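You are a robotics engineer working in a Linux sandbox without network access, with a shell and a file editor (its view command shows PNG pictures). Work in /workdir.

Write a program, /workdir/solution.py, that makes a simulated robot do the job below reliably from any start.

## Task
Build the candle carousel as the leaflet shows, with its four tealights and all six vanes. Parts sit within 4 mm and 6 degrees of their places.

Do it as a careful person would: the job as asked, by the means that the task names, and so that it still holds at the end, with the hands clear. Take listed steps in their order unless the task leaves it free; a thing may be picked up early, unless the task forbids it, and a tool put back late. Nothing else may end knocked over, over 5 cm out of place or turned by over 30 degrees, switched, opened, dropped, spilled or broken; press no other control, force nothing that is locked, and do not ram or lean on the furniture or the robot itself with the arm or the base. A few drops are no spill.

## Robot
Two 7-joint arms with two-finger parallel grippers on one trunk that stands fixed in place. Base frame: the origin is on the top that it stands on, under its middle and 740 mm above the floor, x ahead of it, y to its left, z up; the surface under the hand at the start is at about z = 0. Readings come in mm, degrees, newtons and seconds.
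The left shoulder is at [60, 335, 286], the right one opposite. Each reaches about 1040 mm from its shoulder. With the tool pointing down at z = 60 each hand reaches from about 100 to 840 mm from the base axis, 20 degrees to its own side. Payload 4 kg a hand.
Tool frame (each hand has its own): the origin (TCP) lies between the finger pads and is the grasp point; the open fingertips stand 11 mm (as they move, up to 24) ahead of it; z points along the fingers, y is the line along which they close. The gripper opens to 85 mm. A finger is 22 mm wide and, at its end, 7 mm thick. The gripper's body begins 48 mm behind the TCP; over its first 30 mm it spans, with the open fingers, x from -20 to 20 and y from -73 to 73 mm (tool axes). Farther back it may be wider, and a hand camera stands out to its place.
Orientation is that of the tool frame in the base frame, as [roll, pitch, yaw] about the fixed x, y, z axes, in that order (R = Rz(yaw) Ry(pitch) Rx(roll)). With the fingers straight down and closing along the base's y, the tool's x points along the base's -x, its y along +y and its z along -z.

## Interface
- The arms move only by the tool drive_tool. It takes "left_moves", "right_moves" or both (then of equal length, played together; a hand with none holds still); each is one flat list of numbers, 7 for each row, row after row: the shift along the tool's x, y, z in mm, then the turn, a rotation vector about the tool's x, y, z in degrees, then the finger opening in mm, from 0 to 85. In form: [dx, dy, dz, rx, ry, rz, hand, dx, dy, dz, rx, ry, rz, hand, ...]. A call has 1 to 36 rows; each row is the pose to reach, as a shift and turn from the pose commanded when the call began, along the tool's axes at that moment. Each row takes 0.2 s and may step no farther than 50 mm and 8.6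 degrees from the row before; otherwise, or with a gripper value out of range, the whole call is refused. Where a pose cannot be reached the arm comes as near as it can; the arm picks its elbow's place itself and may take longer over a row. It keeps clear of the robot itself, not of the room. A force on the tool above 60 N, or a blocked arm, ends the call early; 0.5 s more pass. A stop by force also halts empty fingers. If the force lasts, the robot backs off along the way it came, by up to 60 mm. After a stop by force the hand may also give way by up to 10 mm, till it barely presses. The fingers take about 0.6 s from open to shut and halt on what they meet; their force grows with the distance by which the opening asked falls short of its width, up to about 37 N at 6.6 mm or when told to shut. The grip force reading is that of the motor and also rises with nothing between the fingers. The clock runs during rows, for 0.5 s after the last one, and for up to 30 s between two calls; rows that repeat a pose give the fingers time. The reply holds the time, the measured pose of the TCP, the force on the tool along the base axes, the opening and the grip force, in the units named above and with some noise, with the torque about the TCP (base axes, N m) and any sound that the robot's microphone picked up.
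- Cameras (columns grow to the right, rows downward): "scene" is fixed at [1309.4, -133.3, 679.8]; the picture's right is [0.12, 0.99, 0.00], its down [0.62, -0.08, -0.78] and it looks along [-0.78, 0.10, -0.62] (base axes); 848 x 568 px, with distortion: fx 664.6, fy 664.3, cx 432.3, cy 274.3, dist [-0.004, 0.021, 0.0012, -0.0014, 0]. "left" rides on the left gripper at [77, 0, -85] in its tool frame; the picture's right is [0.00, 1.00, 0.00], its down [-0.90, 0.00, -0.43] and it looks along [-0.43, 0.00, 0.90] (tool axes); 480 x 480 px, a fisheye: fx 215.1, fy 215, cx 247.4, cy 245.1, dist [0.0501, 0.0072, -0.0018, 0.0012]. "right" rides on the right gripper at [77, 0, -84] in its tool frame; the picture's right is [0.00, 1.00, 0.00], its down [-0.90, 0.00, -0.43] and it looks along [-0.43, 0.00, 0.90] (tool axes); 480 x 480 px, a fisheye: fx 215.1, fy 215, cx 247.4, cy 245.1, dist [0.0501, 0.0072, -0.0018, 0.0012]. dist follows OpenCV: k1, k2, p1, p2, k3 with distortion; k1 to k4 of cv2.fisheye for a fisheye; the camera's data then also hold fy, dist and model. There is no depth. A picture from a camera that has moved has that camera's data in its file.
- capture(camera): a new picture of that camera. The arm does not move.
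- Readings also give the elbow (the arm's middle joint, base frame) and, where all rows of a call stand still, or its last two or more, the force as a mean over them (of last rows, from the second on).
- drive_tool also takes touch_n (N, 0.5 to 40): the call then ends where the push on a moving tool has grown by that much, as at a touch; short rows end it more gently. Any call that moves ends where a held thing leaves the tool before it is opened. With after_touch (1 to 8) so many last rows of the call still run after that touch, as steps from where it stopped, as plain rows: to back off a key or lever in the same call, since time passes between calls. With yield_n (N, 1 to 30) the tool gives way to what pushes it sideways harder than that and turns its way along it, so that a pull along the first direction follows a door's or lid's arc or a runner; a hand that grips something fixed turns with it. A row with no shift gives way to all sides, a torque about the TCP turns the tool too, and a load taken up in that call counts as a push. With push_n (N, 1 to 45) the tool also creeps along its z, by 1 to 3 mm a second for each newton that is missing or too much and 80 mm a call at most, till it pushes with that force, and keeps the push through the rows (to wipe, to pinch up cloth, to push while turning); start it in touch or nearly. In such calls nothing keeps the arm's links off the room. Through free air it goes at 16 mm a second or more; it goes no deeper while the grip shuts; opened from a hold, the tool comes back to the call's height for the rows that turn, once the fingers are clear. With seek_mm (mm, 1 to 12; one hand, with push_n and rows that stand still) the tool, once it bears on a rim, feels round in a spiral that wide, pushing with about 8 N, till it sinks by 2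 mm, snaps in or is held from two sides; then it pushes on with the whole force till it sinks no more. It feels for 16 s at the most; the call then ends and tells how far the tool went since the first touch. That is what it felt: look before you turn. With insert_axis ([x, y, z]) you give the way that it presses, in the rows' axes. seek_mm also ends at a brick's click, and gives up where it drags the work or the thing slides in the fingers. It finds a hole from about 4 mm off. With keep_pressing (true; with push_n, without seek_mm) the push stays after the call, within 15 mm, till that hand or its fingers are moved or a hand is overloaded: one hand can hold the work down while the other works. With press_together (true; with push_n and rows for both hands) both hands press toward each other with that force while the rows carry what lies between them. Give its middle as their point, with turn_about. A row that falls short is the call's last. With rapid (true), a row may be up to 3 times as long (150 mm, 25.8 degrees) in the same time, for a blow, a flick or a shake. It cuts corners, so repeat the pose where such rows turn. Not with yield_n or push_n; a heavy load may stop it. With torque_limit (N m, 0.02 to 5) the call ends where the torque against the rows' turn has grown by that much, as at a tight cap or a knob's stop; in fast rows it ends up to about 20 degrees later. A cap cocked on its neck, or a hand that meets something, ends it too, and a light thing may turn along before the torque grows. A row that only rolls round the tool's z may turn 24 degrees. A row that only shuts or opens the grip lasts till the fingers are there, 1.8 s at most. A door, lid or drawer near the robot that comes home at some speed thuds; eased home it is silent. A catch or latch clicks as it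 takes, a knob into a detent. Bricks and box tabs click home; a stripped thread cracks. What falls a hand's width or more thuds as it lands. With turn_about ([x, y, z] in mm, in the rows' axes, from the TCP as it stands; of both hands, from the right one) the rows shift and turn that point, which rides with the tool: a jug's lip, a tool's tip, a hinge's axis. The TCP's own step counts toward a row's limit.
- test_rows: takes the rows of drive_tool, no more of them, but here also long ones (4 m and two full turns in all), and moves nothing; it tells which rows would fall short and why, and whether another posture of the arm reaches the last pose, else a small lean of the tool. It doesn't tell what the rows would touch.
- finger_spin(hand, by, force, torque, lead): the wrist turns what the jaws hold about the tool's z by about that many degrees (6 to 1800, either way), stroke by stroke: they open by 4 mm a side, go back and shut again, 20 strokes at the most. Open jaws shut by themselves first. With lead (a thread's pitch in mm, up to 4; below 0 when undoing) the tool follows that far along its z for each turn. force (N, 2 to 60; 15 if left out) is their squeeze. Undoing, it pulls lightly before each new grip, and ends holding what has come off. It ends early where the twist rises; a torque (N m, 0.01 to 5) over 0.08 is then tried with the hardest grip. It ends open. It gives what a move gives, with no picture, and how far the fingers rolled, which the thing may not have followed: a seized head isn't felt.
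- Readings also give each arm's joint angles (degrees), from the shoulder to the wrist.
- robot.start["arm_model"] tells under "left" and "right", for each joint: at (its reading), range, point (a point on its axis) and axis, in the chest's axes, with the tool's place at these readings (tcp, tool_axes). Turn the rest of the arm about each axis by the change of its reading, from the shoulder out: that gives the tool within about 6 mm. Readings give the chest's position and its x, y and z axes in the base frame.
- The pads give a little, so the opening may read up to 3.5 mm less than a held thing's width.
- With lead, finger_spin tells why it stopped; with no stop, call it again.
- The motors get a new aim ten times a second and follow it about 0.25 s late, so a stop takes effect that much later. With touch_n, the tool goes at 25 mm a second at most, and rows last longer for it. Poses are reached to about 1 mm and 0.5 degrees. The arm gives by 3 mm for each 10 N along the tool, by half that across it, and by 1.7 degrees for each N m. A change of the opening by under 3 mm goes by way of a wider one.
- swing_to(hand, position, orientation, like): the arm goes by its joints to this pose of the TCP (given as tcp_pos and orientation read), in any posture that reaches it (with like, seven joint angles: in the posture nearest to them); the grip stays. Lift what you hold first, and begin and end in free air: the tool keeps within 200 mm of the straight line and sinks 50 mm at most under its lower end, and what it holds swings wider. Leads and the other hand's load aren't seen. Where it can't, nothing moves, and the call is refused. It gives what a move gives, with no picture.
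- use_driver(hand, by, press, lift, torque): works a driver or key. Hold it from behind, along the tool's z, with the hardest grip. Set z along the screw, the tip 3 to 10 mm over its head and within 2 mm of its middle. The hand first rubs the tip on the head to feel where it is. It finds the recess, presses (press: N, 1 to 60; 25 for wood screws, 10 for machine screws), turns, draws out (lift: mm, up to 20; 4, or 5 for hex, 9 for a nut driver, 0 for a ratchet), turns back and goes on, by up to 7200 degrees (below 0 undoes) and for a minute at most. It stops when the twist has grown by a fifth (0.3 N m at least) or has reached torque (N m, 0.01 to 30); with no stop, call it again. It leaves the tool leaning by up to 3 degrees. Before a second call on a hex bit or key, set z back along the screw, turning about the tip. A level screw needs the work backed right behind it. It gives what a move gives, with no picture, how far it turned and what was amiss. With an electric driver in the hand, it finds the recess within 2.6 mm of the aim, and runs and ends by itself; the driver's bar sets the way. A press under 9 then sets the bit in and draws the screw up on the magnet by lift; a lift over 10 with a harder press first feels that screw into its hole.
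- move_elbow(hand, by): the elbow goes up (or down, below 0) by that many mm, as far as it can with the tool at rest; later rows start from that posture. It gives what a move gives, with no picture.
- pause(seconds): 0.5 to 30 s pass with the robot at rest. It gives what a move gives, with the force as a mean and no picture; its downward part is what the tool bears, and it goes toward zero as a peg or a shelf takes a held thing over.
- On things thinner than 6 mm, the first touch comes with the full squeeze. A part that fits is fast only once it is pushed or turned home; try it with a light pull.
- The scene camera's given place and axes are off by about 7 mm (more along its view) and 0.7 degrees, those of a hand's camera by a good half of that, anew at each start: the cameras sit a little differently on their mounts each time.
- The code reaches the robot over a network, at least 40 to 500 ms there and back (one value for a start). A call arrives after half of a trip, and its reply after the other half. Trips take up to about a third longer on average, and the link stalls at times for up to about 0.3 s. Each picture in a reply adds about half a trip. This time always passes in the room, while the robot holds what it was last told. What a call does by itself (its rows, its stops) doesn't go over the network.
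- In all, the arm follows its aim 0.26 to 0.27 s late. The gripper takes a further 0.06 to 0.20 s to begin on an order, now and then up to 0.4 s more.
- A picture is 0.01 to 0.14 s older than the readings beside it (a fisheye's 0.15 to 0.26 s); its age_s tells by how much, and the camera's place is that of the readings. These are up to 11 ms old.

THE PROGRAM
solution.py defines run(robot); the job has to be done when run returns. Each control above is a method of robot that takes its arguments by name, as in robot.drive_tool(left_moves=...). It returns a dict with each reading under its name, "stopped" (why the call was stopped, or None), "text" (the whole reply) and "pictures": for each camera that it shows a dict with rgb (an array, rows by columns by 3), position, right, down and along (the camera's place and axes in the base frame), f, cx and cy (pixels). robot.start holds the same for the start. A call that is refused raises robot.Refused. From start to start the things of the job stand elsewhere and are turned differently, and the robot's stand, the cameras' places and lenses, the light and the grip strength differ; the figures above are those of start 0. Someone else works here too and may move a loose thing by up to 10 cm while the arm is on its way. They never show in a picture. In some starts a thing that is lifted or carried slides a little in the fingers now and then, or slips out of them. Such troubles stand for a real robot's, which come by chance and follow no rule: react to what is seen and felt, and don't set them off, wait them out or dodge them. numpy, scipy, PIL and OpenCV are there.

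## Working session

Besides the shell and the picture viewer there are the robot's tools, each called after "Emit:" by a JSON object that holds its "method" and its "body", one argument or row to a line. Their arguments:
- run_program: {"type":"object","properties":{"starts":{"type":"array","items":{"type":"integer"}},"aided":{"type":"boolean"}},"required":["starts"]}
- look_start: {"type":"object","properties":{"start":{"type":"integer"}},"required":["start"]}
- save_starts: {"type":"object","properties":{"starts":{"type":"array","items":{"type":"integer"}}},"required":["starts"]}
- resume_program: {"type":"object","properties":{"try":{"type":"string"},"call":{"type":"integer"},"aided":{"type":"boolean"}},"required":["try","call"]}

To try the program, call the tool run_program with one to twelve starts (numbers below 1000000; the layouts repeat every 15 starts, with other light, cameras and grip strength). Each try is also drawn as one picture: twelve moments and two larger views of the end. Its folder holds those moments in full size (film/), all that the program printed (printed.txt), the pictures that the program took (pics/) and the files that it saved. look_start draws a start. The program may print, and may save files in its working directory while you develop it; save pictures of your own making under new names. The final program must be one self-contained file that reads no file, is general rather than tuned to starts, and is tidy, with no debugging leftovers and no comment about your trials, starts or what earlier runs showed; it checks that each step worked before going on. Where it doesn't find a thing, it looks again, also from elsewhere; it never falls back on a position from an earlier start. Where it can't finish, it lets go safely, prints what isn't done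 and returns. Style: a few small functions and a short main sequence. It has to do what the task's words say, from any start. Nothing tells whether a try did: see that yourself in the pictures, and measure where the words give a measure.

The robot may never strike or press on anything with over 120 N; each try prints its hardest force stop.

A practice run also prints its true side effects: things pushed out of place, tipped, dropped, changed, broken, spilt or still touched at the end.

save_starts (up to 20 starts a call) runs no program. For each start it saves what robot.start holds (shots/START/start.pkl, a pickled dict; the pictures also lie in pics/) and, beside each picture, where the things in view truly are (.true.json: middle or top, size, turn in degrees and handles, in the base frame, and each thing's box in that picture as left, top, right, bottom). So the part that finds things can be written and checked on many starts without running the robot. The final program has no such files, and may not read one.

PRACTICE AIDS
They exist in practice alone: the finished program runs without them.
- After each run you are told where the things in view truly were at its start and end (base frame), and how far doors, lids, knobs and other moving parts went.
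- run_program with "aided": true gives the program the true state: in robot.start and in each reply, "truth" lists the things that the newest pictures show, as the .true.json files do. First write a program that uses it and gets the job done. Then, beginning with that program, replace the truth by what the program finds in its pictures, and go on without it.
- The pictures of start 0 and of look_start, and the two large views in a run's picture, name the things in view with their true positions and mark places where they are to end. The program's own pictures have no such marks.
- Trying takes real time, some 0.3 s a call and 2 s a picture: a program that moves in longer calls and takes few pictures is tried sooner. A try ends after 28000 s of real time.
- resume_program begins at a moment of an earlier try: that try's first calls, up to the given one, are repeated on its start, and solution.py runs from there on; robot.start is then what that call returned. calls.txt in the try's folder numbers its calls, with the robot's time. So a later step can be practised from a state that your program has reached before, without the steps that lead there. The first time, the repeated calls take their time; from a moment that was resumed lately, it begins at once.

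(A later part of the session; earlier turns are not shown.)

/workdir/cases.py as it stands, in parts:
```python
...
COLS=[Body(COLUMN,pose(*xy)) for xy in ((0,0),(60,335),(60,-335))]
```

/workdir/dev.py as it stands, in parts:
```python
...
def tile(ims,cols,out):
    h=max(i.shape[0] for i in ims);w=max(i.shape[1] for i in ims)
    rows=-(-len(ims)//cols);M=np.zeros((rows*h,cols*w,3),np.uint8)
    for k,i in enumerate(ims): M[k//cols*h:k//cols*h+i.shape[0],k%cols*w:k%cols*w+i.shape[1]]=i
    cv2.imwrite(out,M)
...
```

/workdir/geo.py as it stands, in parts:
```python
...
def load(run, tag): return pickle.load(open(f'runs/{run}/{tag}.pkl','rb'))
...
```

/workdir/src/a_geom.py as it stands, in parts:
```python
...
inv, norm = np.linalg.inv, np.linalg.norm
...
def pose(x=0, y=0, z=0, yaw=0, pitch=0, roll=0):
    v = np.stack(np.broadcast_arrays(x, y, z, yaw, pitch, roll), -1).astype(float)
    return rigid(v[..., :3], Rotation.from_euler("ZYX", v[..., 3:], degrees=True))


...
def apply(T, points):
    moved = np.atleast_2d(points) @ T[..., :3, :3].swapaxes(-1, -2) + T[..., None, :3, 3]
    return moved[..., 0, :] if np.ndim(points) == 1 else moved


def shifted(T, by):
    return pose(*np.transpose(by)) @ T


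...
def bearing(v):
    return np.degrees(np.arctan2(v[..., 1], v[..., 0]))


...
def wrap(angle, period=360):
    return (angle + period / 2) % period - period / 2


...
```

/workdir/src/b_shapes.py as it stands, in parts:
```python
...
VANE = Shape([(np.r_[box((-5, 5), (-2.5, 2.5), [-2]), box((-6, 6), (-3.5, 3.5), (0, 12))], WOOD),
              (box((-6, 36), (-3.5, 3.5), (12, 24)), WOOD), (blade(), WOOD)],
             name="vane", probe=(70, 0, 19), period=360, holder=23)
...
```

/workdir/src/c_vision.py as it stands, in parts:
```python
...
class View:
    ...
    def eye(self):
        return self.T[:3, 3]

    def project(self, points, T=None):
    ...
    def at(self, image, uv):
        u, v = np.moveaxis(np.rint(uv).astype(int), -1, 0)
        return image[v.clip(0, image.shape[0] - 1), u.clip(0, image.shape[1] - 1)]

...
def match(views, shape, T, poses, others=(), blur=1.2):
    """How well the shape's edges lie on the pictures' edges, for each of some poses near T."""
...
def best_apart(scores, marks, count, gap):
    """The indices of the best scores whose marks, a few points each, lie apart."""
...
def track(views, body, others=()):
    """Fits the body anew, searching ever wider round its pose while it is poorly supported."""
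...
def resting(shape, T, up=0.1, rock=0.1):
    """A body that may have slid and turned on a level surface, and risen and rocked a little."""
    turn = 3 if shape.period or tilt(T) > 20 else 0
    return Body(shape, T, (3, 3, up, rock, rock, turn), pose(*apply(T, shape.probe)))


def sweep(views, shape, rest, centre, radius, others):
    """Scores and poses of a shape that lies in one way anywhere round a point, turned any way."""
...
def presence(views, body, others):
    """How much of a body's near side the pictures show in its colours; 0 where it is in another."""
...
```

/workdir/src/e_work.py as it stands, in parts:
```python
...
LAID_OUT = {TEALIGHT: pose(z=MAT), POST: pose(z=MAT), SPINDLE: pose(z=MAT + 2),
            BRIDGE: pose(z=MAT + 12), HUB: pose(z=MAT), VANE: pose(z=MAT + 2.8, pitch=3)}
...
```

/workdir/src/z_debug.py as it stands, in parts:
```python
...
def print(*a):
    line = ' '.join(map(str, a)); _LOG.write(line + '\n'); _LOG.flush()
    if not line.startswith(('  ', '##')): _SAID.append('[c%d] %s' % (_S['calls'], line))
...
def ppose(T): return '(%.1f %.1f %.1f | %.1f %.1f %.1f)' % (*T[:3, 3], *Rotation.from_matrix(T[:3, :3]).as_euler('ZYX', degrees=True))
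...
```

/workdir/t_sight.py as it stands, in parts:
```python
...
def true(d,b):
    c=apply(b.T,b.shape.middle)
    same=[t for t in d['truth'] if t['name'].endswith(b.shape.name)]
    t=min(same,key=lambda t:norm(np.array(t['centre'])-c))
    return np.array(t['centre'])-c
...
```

```bash
cd /workdir && cat t_scan.py dev.py lg.sh ed.py mock.py ck.py t_drop.py; ls runs | tail -30; df -h . | tail -1
```

```text
from dev import *
import sys,time,json,os
def truth(start):
    t=json.load(open(glob.glob('shots/%d/pics/*scene*.true.json'%(start%15))[0]));return t if isinstance(t,list) else t['things']
for run in sys.argv[1:]:
    st=int(run.split('start')[1]);tr=truth(st)
    cols=[Body(COLUMN,pose(*xy)) for xy in ((0,0),(60,335),(60,-335))]
    for f in sorted(glob.glob('runs/%s/n0[01]*.pkl'%run)):
        n=int(f[-7:-4]);d=load(run,n)
        if d["text"]!="scan" or not d["bodies"] or os.environ.get("ONLY",d["bodies"][0].shape.name)!=d["bodies"][0].shape.name: continue
        sh=d['bodies'][0].shape;t=time.time()
        pt=(700,-220) if sh in (TEALIGHT,VANE) else (250,220)
        fs=find(d['views'],sh,[LAID_OUT[sh]],pt,260,d['others']+cols,COUNTS[sh]+2,0.4)
        print(run,n,sh.name,'%.0fs'%(time.time()-t),end=' ')
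        for b in fs:
            c=min((np.array(x['centre'])-b.middle for x in tr if x['name'].endswith(sh.name)),key=norm)
            print('%.2f%s'%(b.support,c.round()if norm(c)<15 else 'X'),end=' ')
        print()
# loads the program's pieces for offline work
import glob,pickle,cv2,numpy as np
for f in sorted(glob.glob('/workdir/src/[a-y]_*.py')): exec(compile(open(f).read(),f,'exec'))
from mont import mont
np.set_printoptions(suppress=True,precision=2,linewidth=160)
def ppose(T): return '(%.2f %.2f %.2f | %.1f %.1f %.1f)'%(*T[:3,3],*Rotation.from_matrix(T[:3,:3]).as_euler('ZYX',degrees=True))
def overlay(view,bodies,others=(),sc=4,pad=10,size=None):
    pts=[]
    for b in bodies:
        i,uv,n=view.samples(b.shape,b.T,[o for o in [*bodies,*others] if o is not b])
        if len(i):
            m,q=view.edges(b.shape,i,uv,n,1.2);pts+=list(zip(uv,np.minimum(1,2*q)*(abs(m)<.9)))
    uv=np.array([p for p,_ in pts]) if pts else np.array([[0,0],[479,479]])
    x0,y0=np.maximum(uv.min(0)-pad,0).astype(int);x1,y1=np.minimum(uv.max(0)+pad,480).astype(int)
    if size: sc=size/max(x1-x0,y1-y0)
    im=cv2.resize(view.rgb[y0:y1,x0:x1,::-1].clip(0,255).astype(np.uint8),None,fx=sc,fy=sc,interpolation=cv2.INTER_CUBIC)
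    im=(255*(im/255.)**0.8).astype(np.uint8)
    for (u,v),q in pts: cv2.circle(im,(int(round((u-x0+.5)*sc-.5)),int(round((v-y0+.5)*sc-.5))),1,(0,255,0) if q>.5 else (255,0,255),-1)
    return im

SHAPES={s.name:s for s in (BASE,POST,TEALIGHT,SPINDLE,BRIDGE,HUB,VANE,COLUMN)}
def load(run,n):
    f=glob.glob('/workdir/runs/%s/n%03d.pkl'%('%03d_*'%run if isinstance(run,int) else run,n))[0]
    d=pickle.load(open(f,'rb'));views=[]
    for lens,hand,T,gr in d['views']:
        if lens['rgb'].ndim<3: lens['rgb']=cv2.imdecode(lens['rgb'],1)
        v=View(lens,hand,np.eye(4));v.T=T;v.grippers=[Body(gripper(*a),G) for a,G in gr];views.append(v)
    d['views']=views
    d['bodies']=[Body(SHAPES[n],T,g,f) for n,T,g,f in d['bodies']]
    d['others']=[Body(SHAPES[n],T) for n,T in d['others']]
    return d
def tile(ims,cols,out):
    h=max(i.shape[0] for i in ims);w=max(i.shape[1] for i in ims)
    rows=-(-len(ims)//cols);M=np.zeros((rows*h,cols*w,3),np.uint8)
    for k,i in enumerate(ims): M[k//cols*h:k//cols*h+i.shape[0],k%cols*w:k%cols*w+i.shape[1]]=i
    cv2.imwrite(out,M)
def show(run,ns,out='v/a.png',size=500,which=slice(0,1),cols=None):
    ims=[]
    for n in ns:
        d=load(run,n)
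        for v in d['views']:
            sel=d['bodies'][which]
            ims.append(overlay(v,sel,d['others']+[b for b in d['bodies'] if b not in sel],size=size,pad=16))
    tile(ims,cols or min(len(ims),3),out)
def note(text,views=None,bodies=(),*a):
    if text=='found' and bodies: print('     ',' | '.join('s%.2f %s'%(b.support,ppose(b.T)) for b in bodies))
# sh lg.sh run pattern [lines after] [lines before] : condensed log from the first match
f=runs/$1/log.txt; n=$(grep -n "$2" $f | head -1 | cut -d: -f1); tail -n +$((n-${4:-0})) $f | sed -E 's/ +/ /g; s/array//g; s/\[ /[/g' | grep -v "${SKIP:-^ c[0-9]\|way refused\|TEST}" | head -${3:-20} | cut -c1-${W:-230}
def sub(p,*pairs):
    p='/workdir/src/'+p; s=open(p).read()
    for a,b in pairs:
        assert s.count(a)==1,(p,s.count(a),a); s=s.replace(a,b)
    open(p,'w').write(s)
def between(p,a,b,new):
    p='/workdir/src/'+p; s=open(p).read()
    i=s.index(a); j=s.index(b,i) if b else len(s)
    open(p,'w').write(s[:i]+new+s[j:])
import dev; from dev import *
import json,sys,time
G_=vars(dev)
VERB=[0]
def note(text,*a):
    if VERB[0] and not a: print('##',text)
G_['note']=note
class Robot:
    class Refused(Exception): pass
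    def __init__(s,start):
        s.start=pickle.load(open('shots/%d/start.pkl'%start,'rb'));s.r=dict(s.start);s.rows=0;s.slow=0;s.worst=[];s.strain=0
    def drive_tool(s,touch_n=None,**kw):
        (k,m),=kw.items();h=k[:-6];arm=getattr(s.b,h);m=np.reshape(m,(-1,7));assert len(m)<=36
        P=arm.goal@twist(m[:,:6]);last=arm.goal
        for T in P:
            d=untwist(inv(last)@T);assert norm(d[:3])<=50 and norm(d[3:])<=8.6,d
            s.rows+=max(1,norm(d[:3])/5) if touch_n else 1; last=T
        if not touch_n and len(P)>6:
            for o in s.b.around()+[arm.other.body()]:
                ob=o.points[::3];cs=[clearance(T,arm.opening if not arm.load else arm.hold.width,ob) for T in P[1:]]
                if arm.load: cs=np.minimum(cs,[arm.load.shape.distance(apply(inv(T@arm.load.T),ob)) for T in P[1:]])
                if min(cs)<10: s.worst.append('%s%s %d %s row%d/%d n%d'%(h[0],arm.load.shape.name if arm.load else '',min(cs),o.shape.name or 'hand',np.argmin(cs)+1,len(P),len(s.b.fitted)))
        s.strain=max(s.strain,arm.strain(P).max())
        sp=np.unwrap(np.r_[arm.side*s.r[h+'_joint angles'][6],arm.wrist(P)[2]],period=360)[-1]
        if abs(sp)>180: s.worst.append(('spin',round(sp)))
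        T=P[-1];s.r.update({h+'_tcp_pos':list(T[:3,3]),h+'_orientation':list(Rotation.from_matrix(T[:3,:3]).as_euler('xyz',degrees=True)),h+'_grip_width':m[-1,6] or s.w,h+'_elbow':arm.elbow(T),h+'_joint angles':[0]*6+[arm.side*sp],'stopped':None})
        return s.r
    def test_rows(s,**k): return {'text':''}
    def swing_to(s,hand,like,position,orientation): s.r.update({hand+'_joint angles':like,hand+'_tcp_pos':position,hand+'_orientation':orientation}); print(np.round(position),np.round(orientation)); return s.r
    def move_elbow(s,hand,by): return {hand+'_elbow':[0,0,999]}
def _track(v,b,o=()): b.support=1;return b
_pick=pick
def pick2(bench,arm,part,hold,G): arm.robot.w=hold.width; return _pick(bench,arm,part,hold,G)
def _lower(arm,T,f,b): arm.move(T,touch_n=1);return 0
def _seek(bench,part):
    arm = bench.left if part.middle[1] > 0 else bench.right
    retire(bench,arm.other)
    list(itertools.islice(lookouts(bench,arm,np.array([*part.middle[:2],15]),True),2))
    R=min(rests(part.shape),key=lambda R:abs(tilt(R)-tilt(part.T)))
    print('   left at tilt %.0f -> rest %.0f at'%(tilt(part.T),tilt(R)),part.middle.round())
    ax=part.T[:3,2] if tilt(R)>20 and part.shape is not VANE and part.shape is not BRIDGE else part.T[:3,0]
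    T=pose(yaw=bearing(ax))@R; part.T=shifted(T,(part.middle-apply(T,part.shape.middle))*[1,1,0])
    del bench.lost[part];bench.loose.append(part)
G_.update(rims=lambda *a:np.zeros((0,3)),track=_track,pick=pick2,lower=_lower,sight=lambda *a:None,seek=_seek)
Arm.look=lambda s:None
def setup(start):
    r=Robot(start);b=r.b=Bench(r)
    t=json.load(open(glob.glob('shots/%d/pics/*scene*.true.json'%start)[0]));t=t if isinstance(t,list) else t['things']
    def body(x):
        sh=SHAPES[x['name'].split()[1]];T=pose(yaw=x['yaw']+30*(sh is HUB))@LAID_OUT.get(sh,pose())
        return Body(sh,shifted(T,(np.array(x['centre'])-apply(T,sh.middle))*[1,1,0]))
    B=[body(x) for x in t]
    G_['find']=lambda v,shape,*a,**k:[x for x in B if x.shape is shape]
    def cal(bench,arm):
        G_['refine']=lambda views,bodies,**k:(setattr(bodies[0],'support',1),{arm.name:np.eye(4)})[1]
        class V: T=np.eye(4)
        Arm.look=lambda s:V()
        T=bench.base.T; calibrate0(bench,arm); bench.base.T=T; return True
    G_['calibrate']=cal
    dev.survey(b)
    return r,b
calibrate0=calibrate
if __name__=='__main__':
    VERB[0]=len(sys.argv)==2
    for st in map(int,sys.argv[1:]):
        t=time.time();r,b=setup(st);n=len(b.loose);r0=r.rows
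        for step in STEPS:
            for _ in range(COUNTS[step.shape]):
                if any(x.shape is step.shape for x in b.loose): dev.install(b,step)
        inspect(b,b.placed(VANE),2)
        for a in b.arms: retire(b,a)
        print(st,n,len(b.fitted),'rows',round(r0),round(r.rows),'strain %.0f'%r.strain,r.worst,'%.0fs'%(time.time()-t))
# loads a checkpoint into a mock bench
from mock import *
import dev
def load_ck(f):
    st=int(f.split('start')[1].split('/')[0]);R=pickle.load(open(f,'rb'))
    r=Robot(st if glob.glob('shots/%d'%st) else st%15);b=r.b=Bench(r)
    SH={**SHAPES,**{'h_'+k.name:s for k,s in HOLDERS.items()}}
    def _load(o,memo):
        if isinstance(o,tuple) and len(o) and isinstance(o[0],str) and o[0]=='Body':
            if o[1] not in memo:
                x=memo[o[1]]=Body(BASE,np.eye(4));vars(x).update({k:_load(v,memo) for k,v in o[2].items()})
            return memo[o[1]]
        if isinstance(o,tuple) and len(o) and isinstance(o[0],str) and o[0]=='Shape': return SH[o[1]]
        if isinstance(o,list): return [_load(v,memo) for v in o]
        if isinstance(o,dict): return {k:_load(v,memo) for k,v in o.items()}
        return o
    vars(b).update(_load(R['bench'],{}))
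    return r,b
def plans(b,part):
    out=[]
    for a in b.arms:
        c,h,G=best_grasp(b,a,part,False,lambda h,G:laying(part.shape,h,G)[0])
        out.append((c,a.name,h and (h.point,h.width,h.gap),h and hand_values(part.T@G).round()))
    return min(out,key=lambda o:o[0])
from cases import *
import sys,time,json
CASES=[('016_start2',49,VANE),('016_start8',45,VANE),('016_start13',48,VANE),('016_start10',42,VANE),('015_start9',17,TEALIGHT),('015_start9',22,TEALIGHT),('015_start9',25,TEALIGHT),
('016_start3',30,SPINDLE),('016_start3',31,SPINDLE),('016_start7',26,POST),('016_start14',29,POST),('016_start14',32,POST),('016_start5',38,BRIDGE),('016_start14',42,BRIDGE),('016_start8',35,BRIDGE),('016_start13',39,HUB)]
def holders(run):
    st=int(run.split('start')[1])
    t=json.load(open(glob.glob('shots/%d/pics/*scene*.true.json'%(st%15))[0]));t=t if isinstance(t,list) else t['things']
    out=[]
    for x in t:
        sh=SHAPES[x['name'].split()[1]]
        if sh in HOLDERS:
            T=pose(yaw=x['yaw'])@LAID_OUT[sh];T=shifted(T,(np.array(x['centre'])-apply(T,sh.middle))*[1,1,0])
            out.append(Body(HOLDERS[sh],pose(*T[:2,3],0,x['yaw'])))
    return out
if __name__=='__main__':
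  ims=[]
  for k in map(int,sys.argv[2:]):
    run,n,sh=CASES[k];d=load(run,n);u=unknown(d,sh.name);t=time.time()
    if not u: print(k,run,n,'no truth');continue
    c=np.array(u[0]['centre']);R=float(sys.argv[1])
    fs=find(d['views'],sh,[LAID_OUT[sh],*rests(sh)],c+[.3*R,-.3*R,0],R,d['others']+COLS+holders(run),3,0.3,up=2,rock=3)
    print(k,run,n,sh.name,c,'y%d t%d'%(u[0]['yaw'],u[0]['tilt']),'dist %d'%norm(d['views'][0].eye-c),'%.0fs'%(time.time()-t),' | '.join('s%.2f d%d %s t%d'%(b.support,norm(b.middle-c),ppose(b.T)[ppose(b.T).index('|')+1:],tilt(b.T)) for b in fs),flush=True)
    ims+=[crop(v,c,45,250) for v in d['views']][:3]+[overlay(d['views'][0],fs[:1],d['others'],size=250)]
    ims+=[np.zeros((250,250,3),np.uint8)]*(-len(ims)%4)
  tile(ims,4,'v/d%s.png'%sys.argv[2])
013_start6
013_start9
014_start1
014_start14
014_start2
014_start9
015_start1
015_start14
015_start2
015_start9
016_start10
016_start13
016_start14
016_start2
016_start3
016_start5
016_start7
016_start8
018_start103
018_start108
018_start109
018_start111
018_start114
018_start116
019_start100
019_start101
019_start102
019_start104
019_start105
019_start107
/dev/vda        252G  3.1G   79G   4% /
```

```bash
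cd /workdir && grep -n "scan\|calib\|base" runs/019_start104/log.txt | cut -c1-260 | head -20; ONLY=vane python3 t_scan.py 019_start104; cat cases.py
```

```text
8:## base [n1] | base (486.8 77.9 0.6 | 128.3 -0.4 -0.1) s0.63 TRUE d[-1.8 -3.7 -0.6] y129 t0
15:## calibrate (2.0 -0.3 10.2 | -0.3 0.1 0.0) [n2] | base (483.3 74.9 0.1 | 128.5 0.0 -0.0) s0.94 TRUE d[ 1.8 -1.  -0.1] y129 t0
24:## scan [n3] | hub (279.5 303.6 8.8 | 17.2 -0.0 0.1) s0.96 TRUE d[ 1.5 -0.6  0.2] y137 t0
26:## scan [n4] | bridge (342.3 224.1 21.1 | 47.2 0.1 -0.3) s0.87 TRUE d[ 1.8 -0.2 -0.1] y-133 t0
28:## scan [n5] | spindle (185.4 172.9 11.0 | 0.0 0.0 0.0) s0.89 TRUE d[ 1.6 -0.9  0. ] y137 t0
30:## scan [n6] | post (116.9 229.9 9.1 | -0.0 0.1 -0.2) s0.86 TRUE d[-0.1 -1.2  0.4] y137 t0 | post (166.9 284.4 9.1 | -0.0 0.2 -0.3) s0.78 TRUE d[ 0.9 -0.8  0.4] y137 t0
37:## calibrate (3.5 1.2 8.4 | 0.1 -0.0 -0.0) [n7] | base (484.6 75.1 0.1 | 128.6 0.0 -0.0) s0.92 TRUE d[ 0.4 -1.1 -0.1] y129 t0
45:## scan [n8] | tealight (715.9 -184.1 9.1 | 0.0 0.1 0.2) s0.95 TRUE d[ 1.1 -0.9 -0. ] y128 t0 | tealight (771.8 -140.5 8.9 | 0.0 0.1 0.2) s0.95 TRUE d[ 0.2 -1.5  0.1] y128 t0 | tealight (661.2 -226.7 8.7 | -0.0 -0.1 0.2) s0.94 TRUE d[ 0.8 -1.3  0.3] y128 t0
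47:## scan [n9] | vane (781.8 -213.3 11.8 | -51.9 3.0 -0.0) s0.93 TRUE d[ 1.4 -2.1  0.3] y-52 t4
51:## scan [n10]
019_start104 9 vane 42s 0.93[ 1. -2.  0.] 0.91[ 2. -2.  0.] 0.61X 0.59X 0.58X 0.55X 0.52X 0.47X 
from dev import *
def unknown(d,name):
    return [t for t in d['truth'] if t['name'].endswith(name) and all(norm(b.middle-t['centre'])>9 for b in d['others'])]
def crop(v,c,r=55,size=300):
    u=v.project(np.array(c,float)).round().astype(int)
    im=cv2.getRectSubPix(v.rgb[...,::-1].clip(0,255).astype(np.uint8),(2*r,2*r),tuple(map(float,u)))
    return cv2.resize(im,(size,size),interpolation=cv2.INTER_CUBIC)
COLS=[Body(COLUMN,pose(*xy)) for xy in ((0,0),(60,335),(60,-335))]
```

```bash
cd /workdir && cat > t1.py <<'E'
from cases import *
import json
t=json.load(open(glob.glob('shots/%d/pics/*scene*.true.json'%(104%15))[0]));t=t if isinstance(t,list) else t['things']
for n in (9,10):
  d=load('019_start104',n)
  print([ (v.eye.round()) for v in d['views']])
  for x in t:
    if x['name'].endswith('vane'):
        T=pose(yaw=x['yaw'])@LAID_OUT[VANE];T=shifted(T,(np.array(x['centre'])-apply(T,VANE.middle))*[1,1,0])
        b=track(d['views'],resting(VANE,T),d['others'])
        pr=apply(b.T,VANE.probe)
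        print(np.array(x['centre']),'dist %.0f'%norm(pr[:2]-(700,-220)),'s%.2f'%b.support,'pres %.2f'%presence(d['views'],b,d['others']),'match %.2f'%match(d['views'],VANE,b.T,b.T[None],blur=1.8)[0],[ (v.at(v.hsv,v.project(pr)).round(2)) for v in d['views']])
  tile([v.rgb[...,::-1].clip(0,255).astype(np.uint8) for v in d['views']],3,'v/a%d.png'%n)
E
python3 t1.py
```

```text
[array([ 654., -193.,  346.]), array([ 648., -233.,  346.]), array([ 672., -264.,  345.])]
[ 848. -223.   22.] dist 163 s0.92 pres 0.83 match 0.45 [array([38.84,  0.41,  0.78], dtype=float32), array([38.7 ,  0.4 ,  0.75], dtype=float32), array([38.99,  0.4 ,  0.79], dtype=float32)]
[ 812. -252.   22.] dist 135 s0.94 pres 0.86 match 0.56 [array([38.67,  0.45,  0.74], dtype=float32), array([39.06,  0.44,  0.73], dtype=float32), array([38.44,  0.44,  0.77], dtype=float32)]
[ 776. -280.   22.] dist 118 s0.92 pres 0.82 match 0.53 [array([38.98,  0.42,  0.75], dtype=float32), array([38.64,  0.42,  0.73], dtype=float32), array([39.  ,  0.42,  0.78], dtype=float32)]
[ 740. -308.   22.] dist 118 s0.87 pres 0.78 match 0.49 [array([39.72,  0.37,  0.77], dtype=float32), array([39.58,  0.37,  0.75], dtype=float32), array([39.64,  0.38,  0.78], dtype=float32)]
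[ 704. -337.   22.] dist 135 s0.88 pres 0.78 match 0.49 [array([39.11,  0.4 ,  0.74], dtype=float32), array([39.71,  0.4 ,  0.71], dtype=float32), array([39.86,  0.4 ,  0.74], dtype=float32)]
[ 667. -365.   22.] dist 163 s0.87 pres 0.79 match 0.53 [array([38.81,  0.47,  0.68], dtype=float32), array([38.7 ,  0.46,  0.67], dtype=float32), array([38.21,  0.47,  0.66], dtype=float32)]
[array([ 648., -233.,  346.]), array([ 672., -264.,  345.]), array([ 697., -186.,  348.])]
[ 848. -223.   22.] dist 163 s0.90 pres 0.83 match 0.47 [array([38.7 ,  0.4 ,  0.75], dtype=float32), array([38.99,  0.4 ,  0.79], dtype=float32), array([38.74,  0.41,  0.78], dtype=float32)]
[ 812. -252.   22.] dist 135 s0.89 pres 0.00 match 0.54 [array([39.06,  0.44,  0.73], dtype=float32), array([38.44,  0.44,  0.77], dtype=float32), array([38.62,  0.46,  0.74], dtype=float32)]
[ 776. -280.   22.] dist 118 s0.89 pres 0.82 match 0.53 [array([38.64,  0.42,  0.73], dtype=float32), array([39.  ,  0.42,  0.78], dtype=float32), array([38.11,  0.44,  0.74], dtype=float32)]
[ 740. -308.   22.] dist 118 s0.86 pres 0.78 match 0.50 [array([39.58,  0.37,  0.75], dtype=float32), array([39.64,  0.38,  0.78], dtype=float32), array([38.99,  0.4 ,  0.71], dtype=float32)]
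[ 704. -337.   22.] dist 135 s0.88 pres 0.79 match 0.50 [array([39.71,  0.4 ,  0.71], dtype=float32), array([39.86,  0.4 ,  0.74], dtype=float32), array([39.35,  0.41,  0.67], dtype=float32)]
[ 667. -365.   22.] dist 163 s0.82 pres 0.83 match 0.49 [array([38.7 ,  0.46,  0.67], dtype=float32), array([38.21,  0.47,  0.66], dtype=float32), array([37.08,  0.48,  0.64], dtype=float32)]
```

View /workdir/v/a9.png

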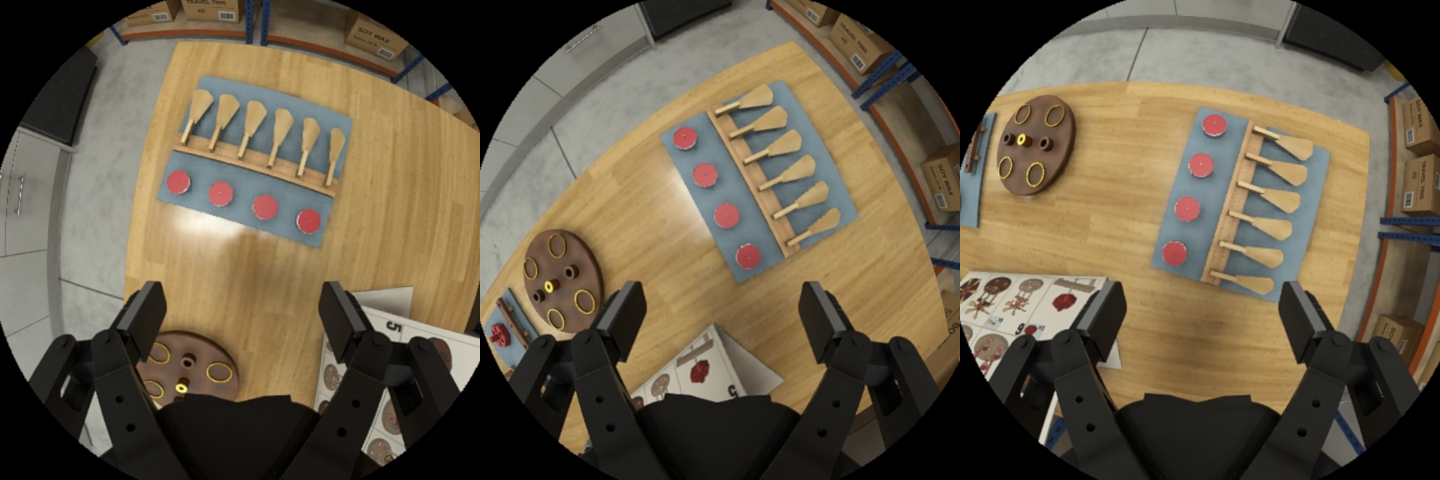

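```bash
cd /workdir && cat > t1.py <<'E'
from cases import *
import json,time
t=json.load(open(glob.glob('shots/%d/pics/*scene*.true.json'%(104%15))[0]));t=t if isinstance(t,list) else t['things']
C=np.array([x['centre'] for x in t if x['name'].endswith('vane')])
d=load('019_start104',9);views=d['views'];others=d['others']+COLS
t0=time.time()
sw=list(sweep(views,VANE,LAID_OUT[VANE],(700,-220),260,others))
scores, poses = map(np.concatenate, zip(*sw))
print(time.time()-t0,len(scores))
idx=best_apart(scores, apply(poses, VANE.marks), 400, 10)
for r,i in enumerate(idx):
    b=resting(VANE,poses[i]);e=norm(C-b.middle,axis=1)
    tr=e.min()<8 and abs(wrap(bearing(b.T[:3,0])+52))<8
    if r<30 or tr: print(r,'%.2f'%scores[i],'pres %.2f'%presence(views,b,others),ppose(b.T),'TRUE %d'%e.argmin() if tr else '')
E
python3 t1.py
```

```text
20.90421438217163 18720
0 0.56 pres 0.95 (529.92 -44.67 11.80 | 35.0 3.0 0.0) 
1 0.55 pres 0.87 (594.31 17.57 11.80 | -140.0 3.0 0.0) 
2 0.55 pres 0.93 (522.60 -39.45 11.80 | 30.0 3.0 0.0) 
3 0.54 pres 0.79 (778.43 -213.69 11.80 | -50.0 3.0 0.0) TRUE 1
4 0.54 pres 0.94 (533.69 -41.57 11.80 | 40.0 3.0 0.0) 
5 0.53 pres 0.86 (581.40 -0.55 11.80 | -150.0 3.0 0.0) 
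6 0.53 pres 0.74 (742.43 -241.69 11.80 | -50.0 3.0 0.0) TRUE 2
7 0.53 pres 0.93 (519.74 -41.96 11.80 | 25.0 3.0 0.0) 
8 0.53 pres 0.91 (486.18 -48.31 11.80 | 10.0 3.0 0.0) 
9 0.53 pres 0.87 (590.08 8.67 11.80 | -145.0 3.0 0.0) 
10 0.53 pres 0.93 (499.52 -46.35 11.80 | 15.0 3.0 -0.0) 
11 0.53 pres 0.93 (509.38 -44.25 11.80 | 20.0 3.0 -0.0) 
12 0.52 pres 0.89 (541.69 -33.57 11.80 | 40.0 3.0 0.0) 
13 0.52 pres 0.91 (582.31 5.57 11.80 | -140.0 3.0 0.0) 
14 0.52 pres 0.89 (580.26 -10.04 11.80 | -155.0 3.0 0.0) 
15 0.52 pres 0.94 (514.60 -47.45 11.80 | 30.0 3.0 0.0) 
16 0.52 pres 0.90 (589.57 22.31 11.80 | -130.0 3.0 0.0) 
17 0.51 pres 0.87 (592.26 -2.04 11.80 | -155.0 3.0 0.0) 
18 0.51 pres 0.85 (601.40 11.45 11.80 | -150.0 3.0 0.0) 
19 0.51 pres 0.82 (690.60 -267.45 11.80 | 30.0 3.0 0.0) 
20 0.51 pres 0.90 (487.52 -46.35 11.80 | 15.0 3.0 -0.0) 
21 0.51 pres 0.90 (586.13 14.13 11.80 | -135.0 3.0 0.0) 
22 0.51 pres 0.76 (670.43 -297.69 11.80 | -50.0 3.0 0.0) TRUE 4
23 0.51 pres 0.92 (537.87 -38.13 11.80 | 45.0 3.0 0.0) 
24 0.51 pres 0.92 (537.92 -36.67 11.80 | 35.0 3.0 0.0) 
25 0.50 pres 0.80 (590.13 26.13 11.80 | -135.0 3.0 0.0) 
26 0.50 pres 0.82 (787.33 -213.92 11.80 | -55.0 3.0 0.0) TRUE 1
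27 0.50 pres 0.91 (477.37 -46.18 11.80 | 5.0 3.0 0.0) 
28 0.50 pres 0.83 (654.60 -295.45 11.80 | 30.0 3.0 0.0) 
29 0.50 pres 0.76 (710.43 -273.69 11.80 | -50.0 3.0 0.0) TRUE 3
32 0.49 pres 0.69 (815.33 -181.92 11.80 | -55.0 3.0 0.0) TRUE 0
39 0.48 pres 0.79 (751.33 -241.92 11.80 | -55.0 3.0 0.0) TRUE 2
55 0.45 pres 0.79 (809.87 -185.87 11.80 | -45.0 3.0 0.0) TRUE 0
73 0.43 pres 0.79 (781.87 -221.87 11.80 | -45.0 3.0 0.0) TRUE 1
81 0.43 pres 0.75 (639.33 -325.92 11.80 | -55.0 3.0 0.0) TRUE 5
87 0.42 pres 0.83 (818.43 -189.69 11.80 | -50.0 3.0 0.0) TRUE 0
89 0.42 pres 0.76 (745.87 -249.87 11.80 | -45.0 3.0 0.0) TRUE 2
129 0.38 pres 0.79 (642.43 -333.69 11.80 | -50.0 3.0 0.0) TRUE 5
130 0.38 pres 0.65 (679.33 -305.92 11.80 | -55.0 3.0 0.0) TRUE 4
163 0.35 pres 0.83 (821.87 -193.87 11.80 | -45.0 3.0 0.0) TRUE 0
204 0.33 pres 0.75 (827.33 -189.92 11.80 | -55.0 3.0 0.0) TRUE 0
241 0.32 pres 0.78 (637.87 -329.87 11.80 | -45.0 3.0 0.0) TRUE 5
259 0.31 pres 0.63 (665.87 -305.87 11.80 | -45.0 3.0 0.0) TRUE 4
```

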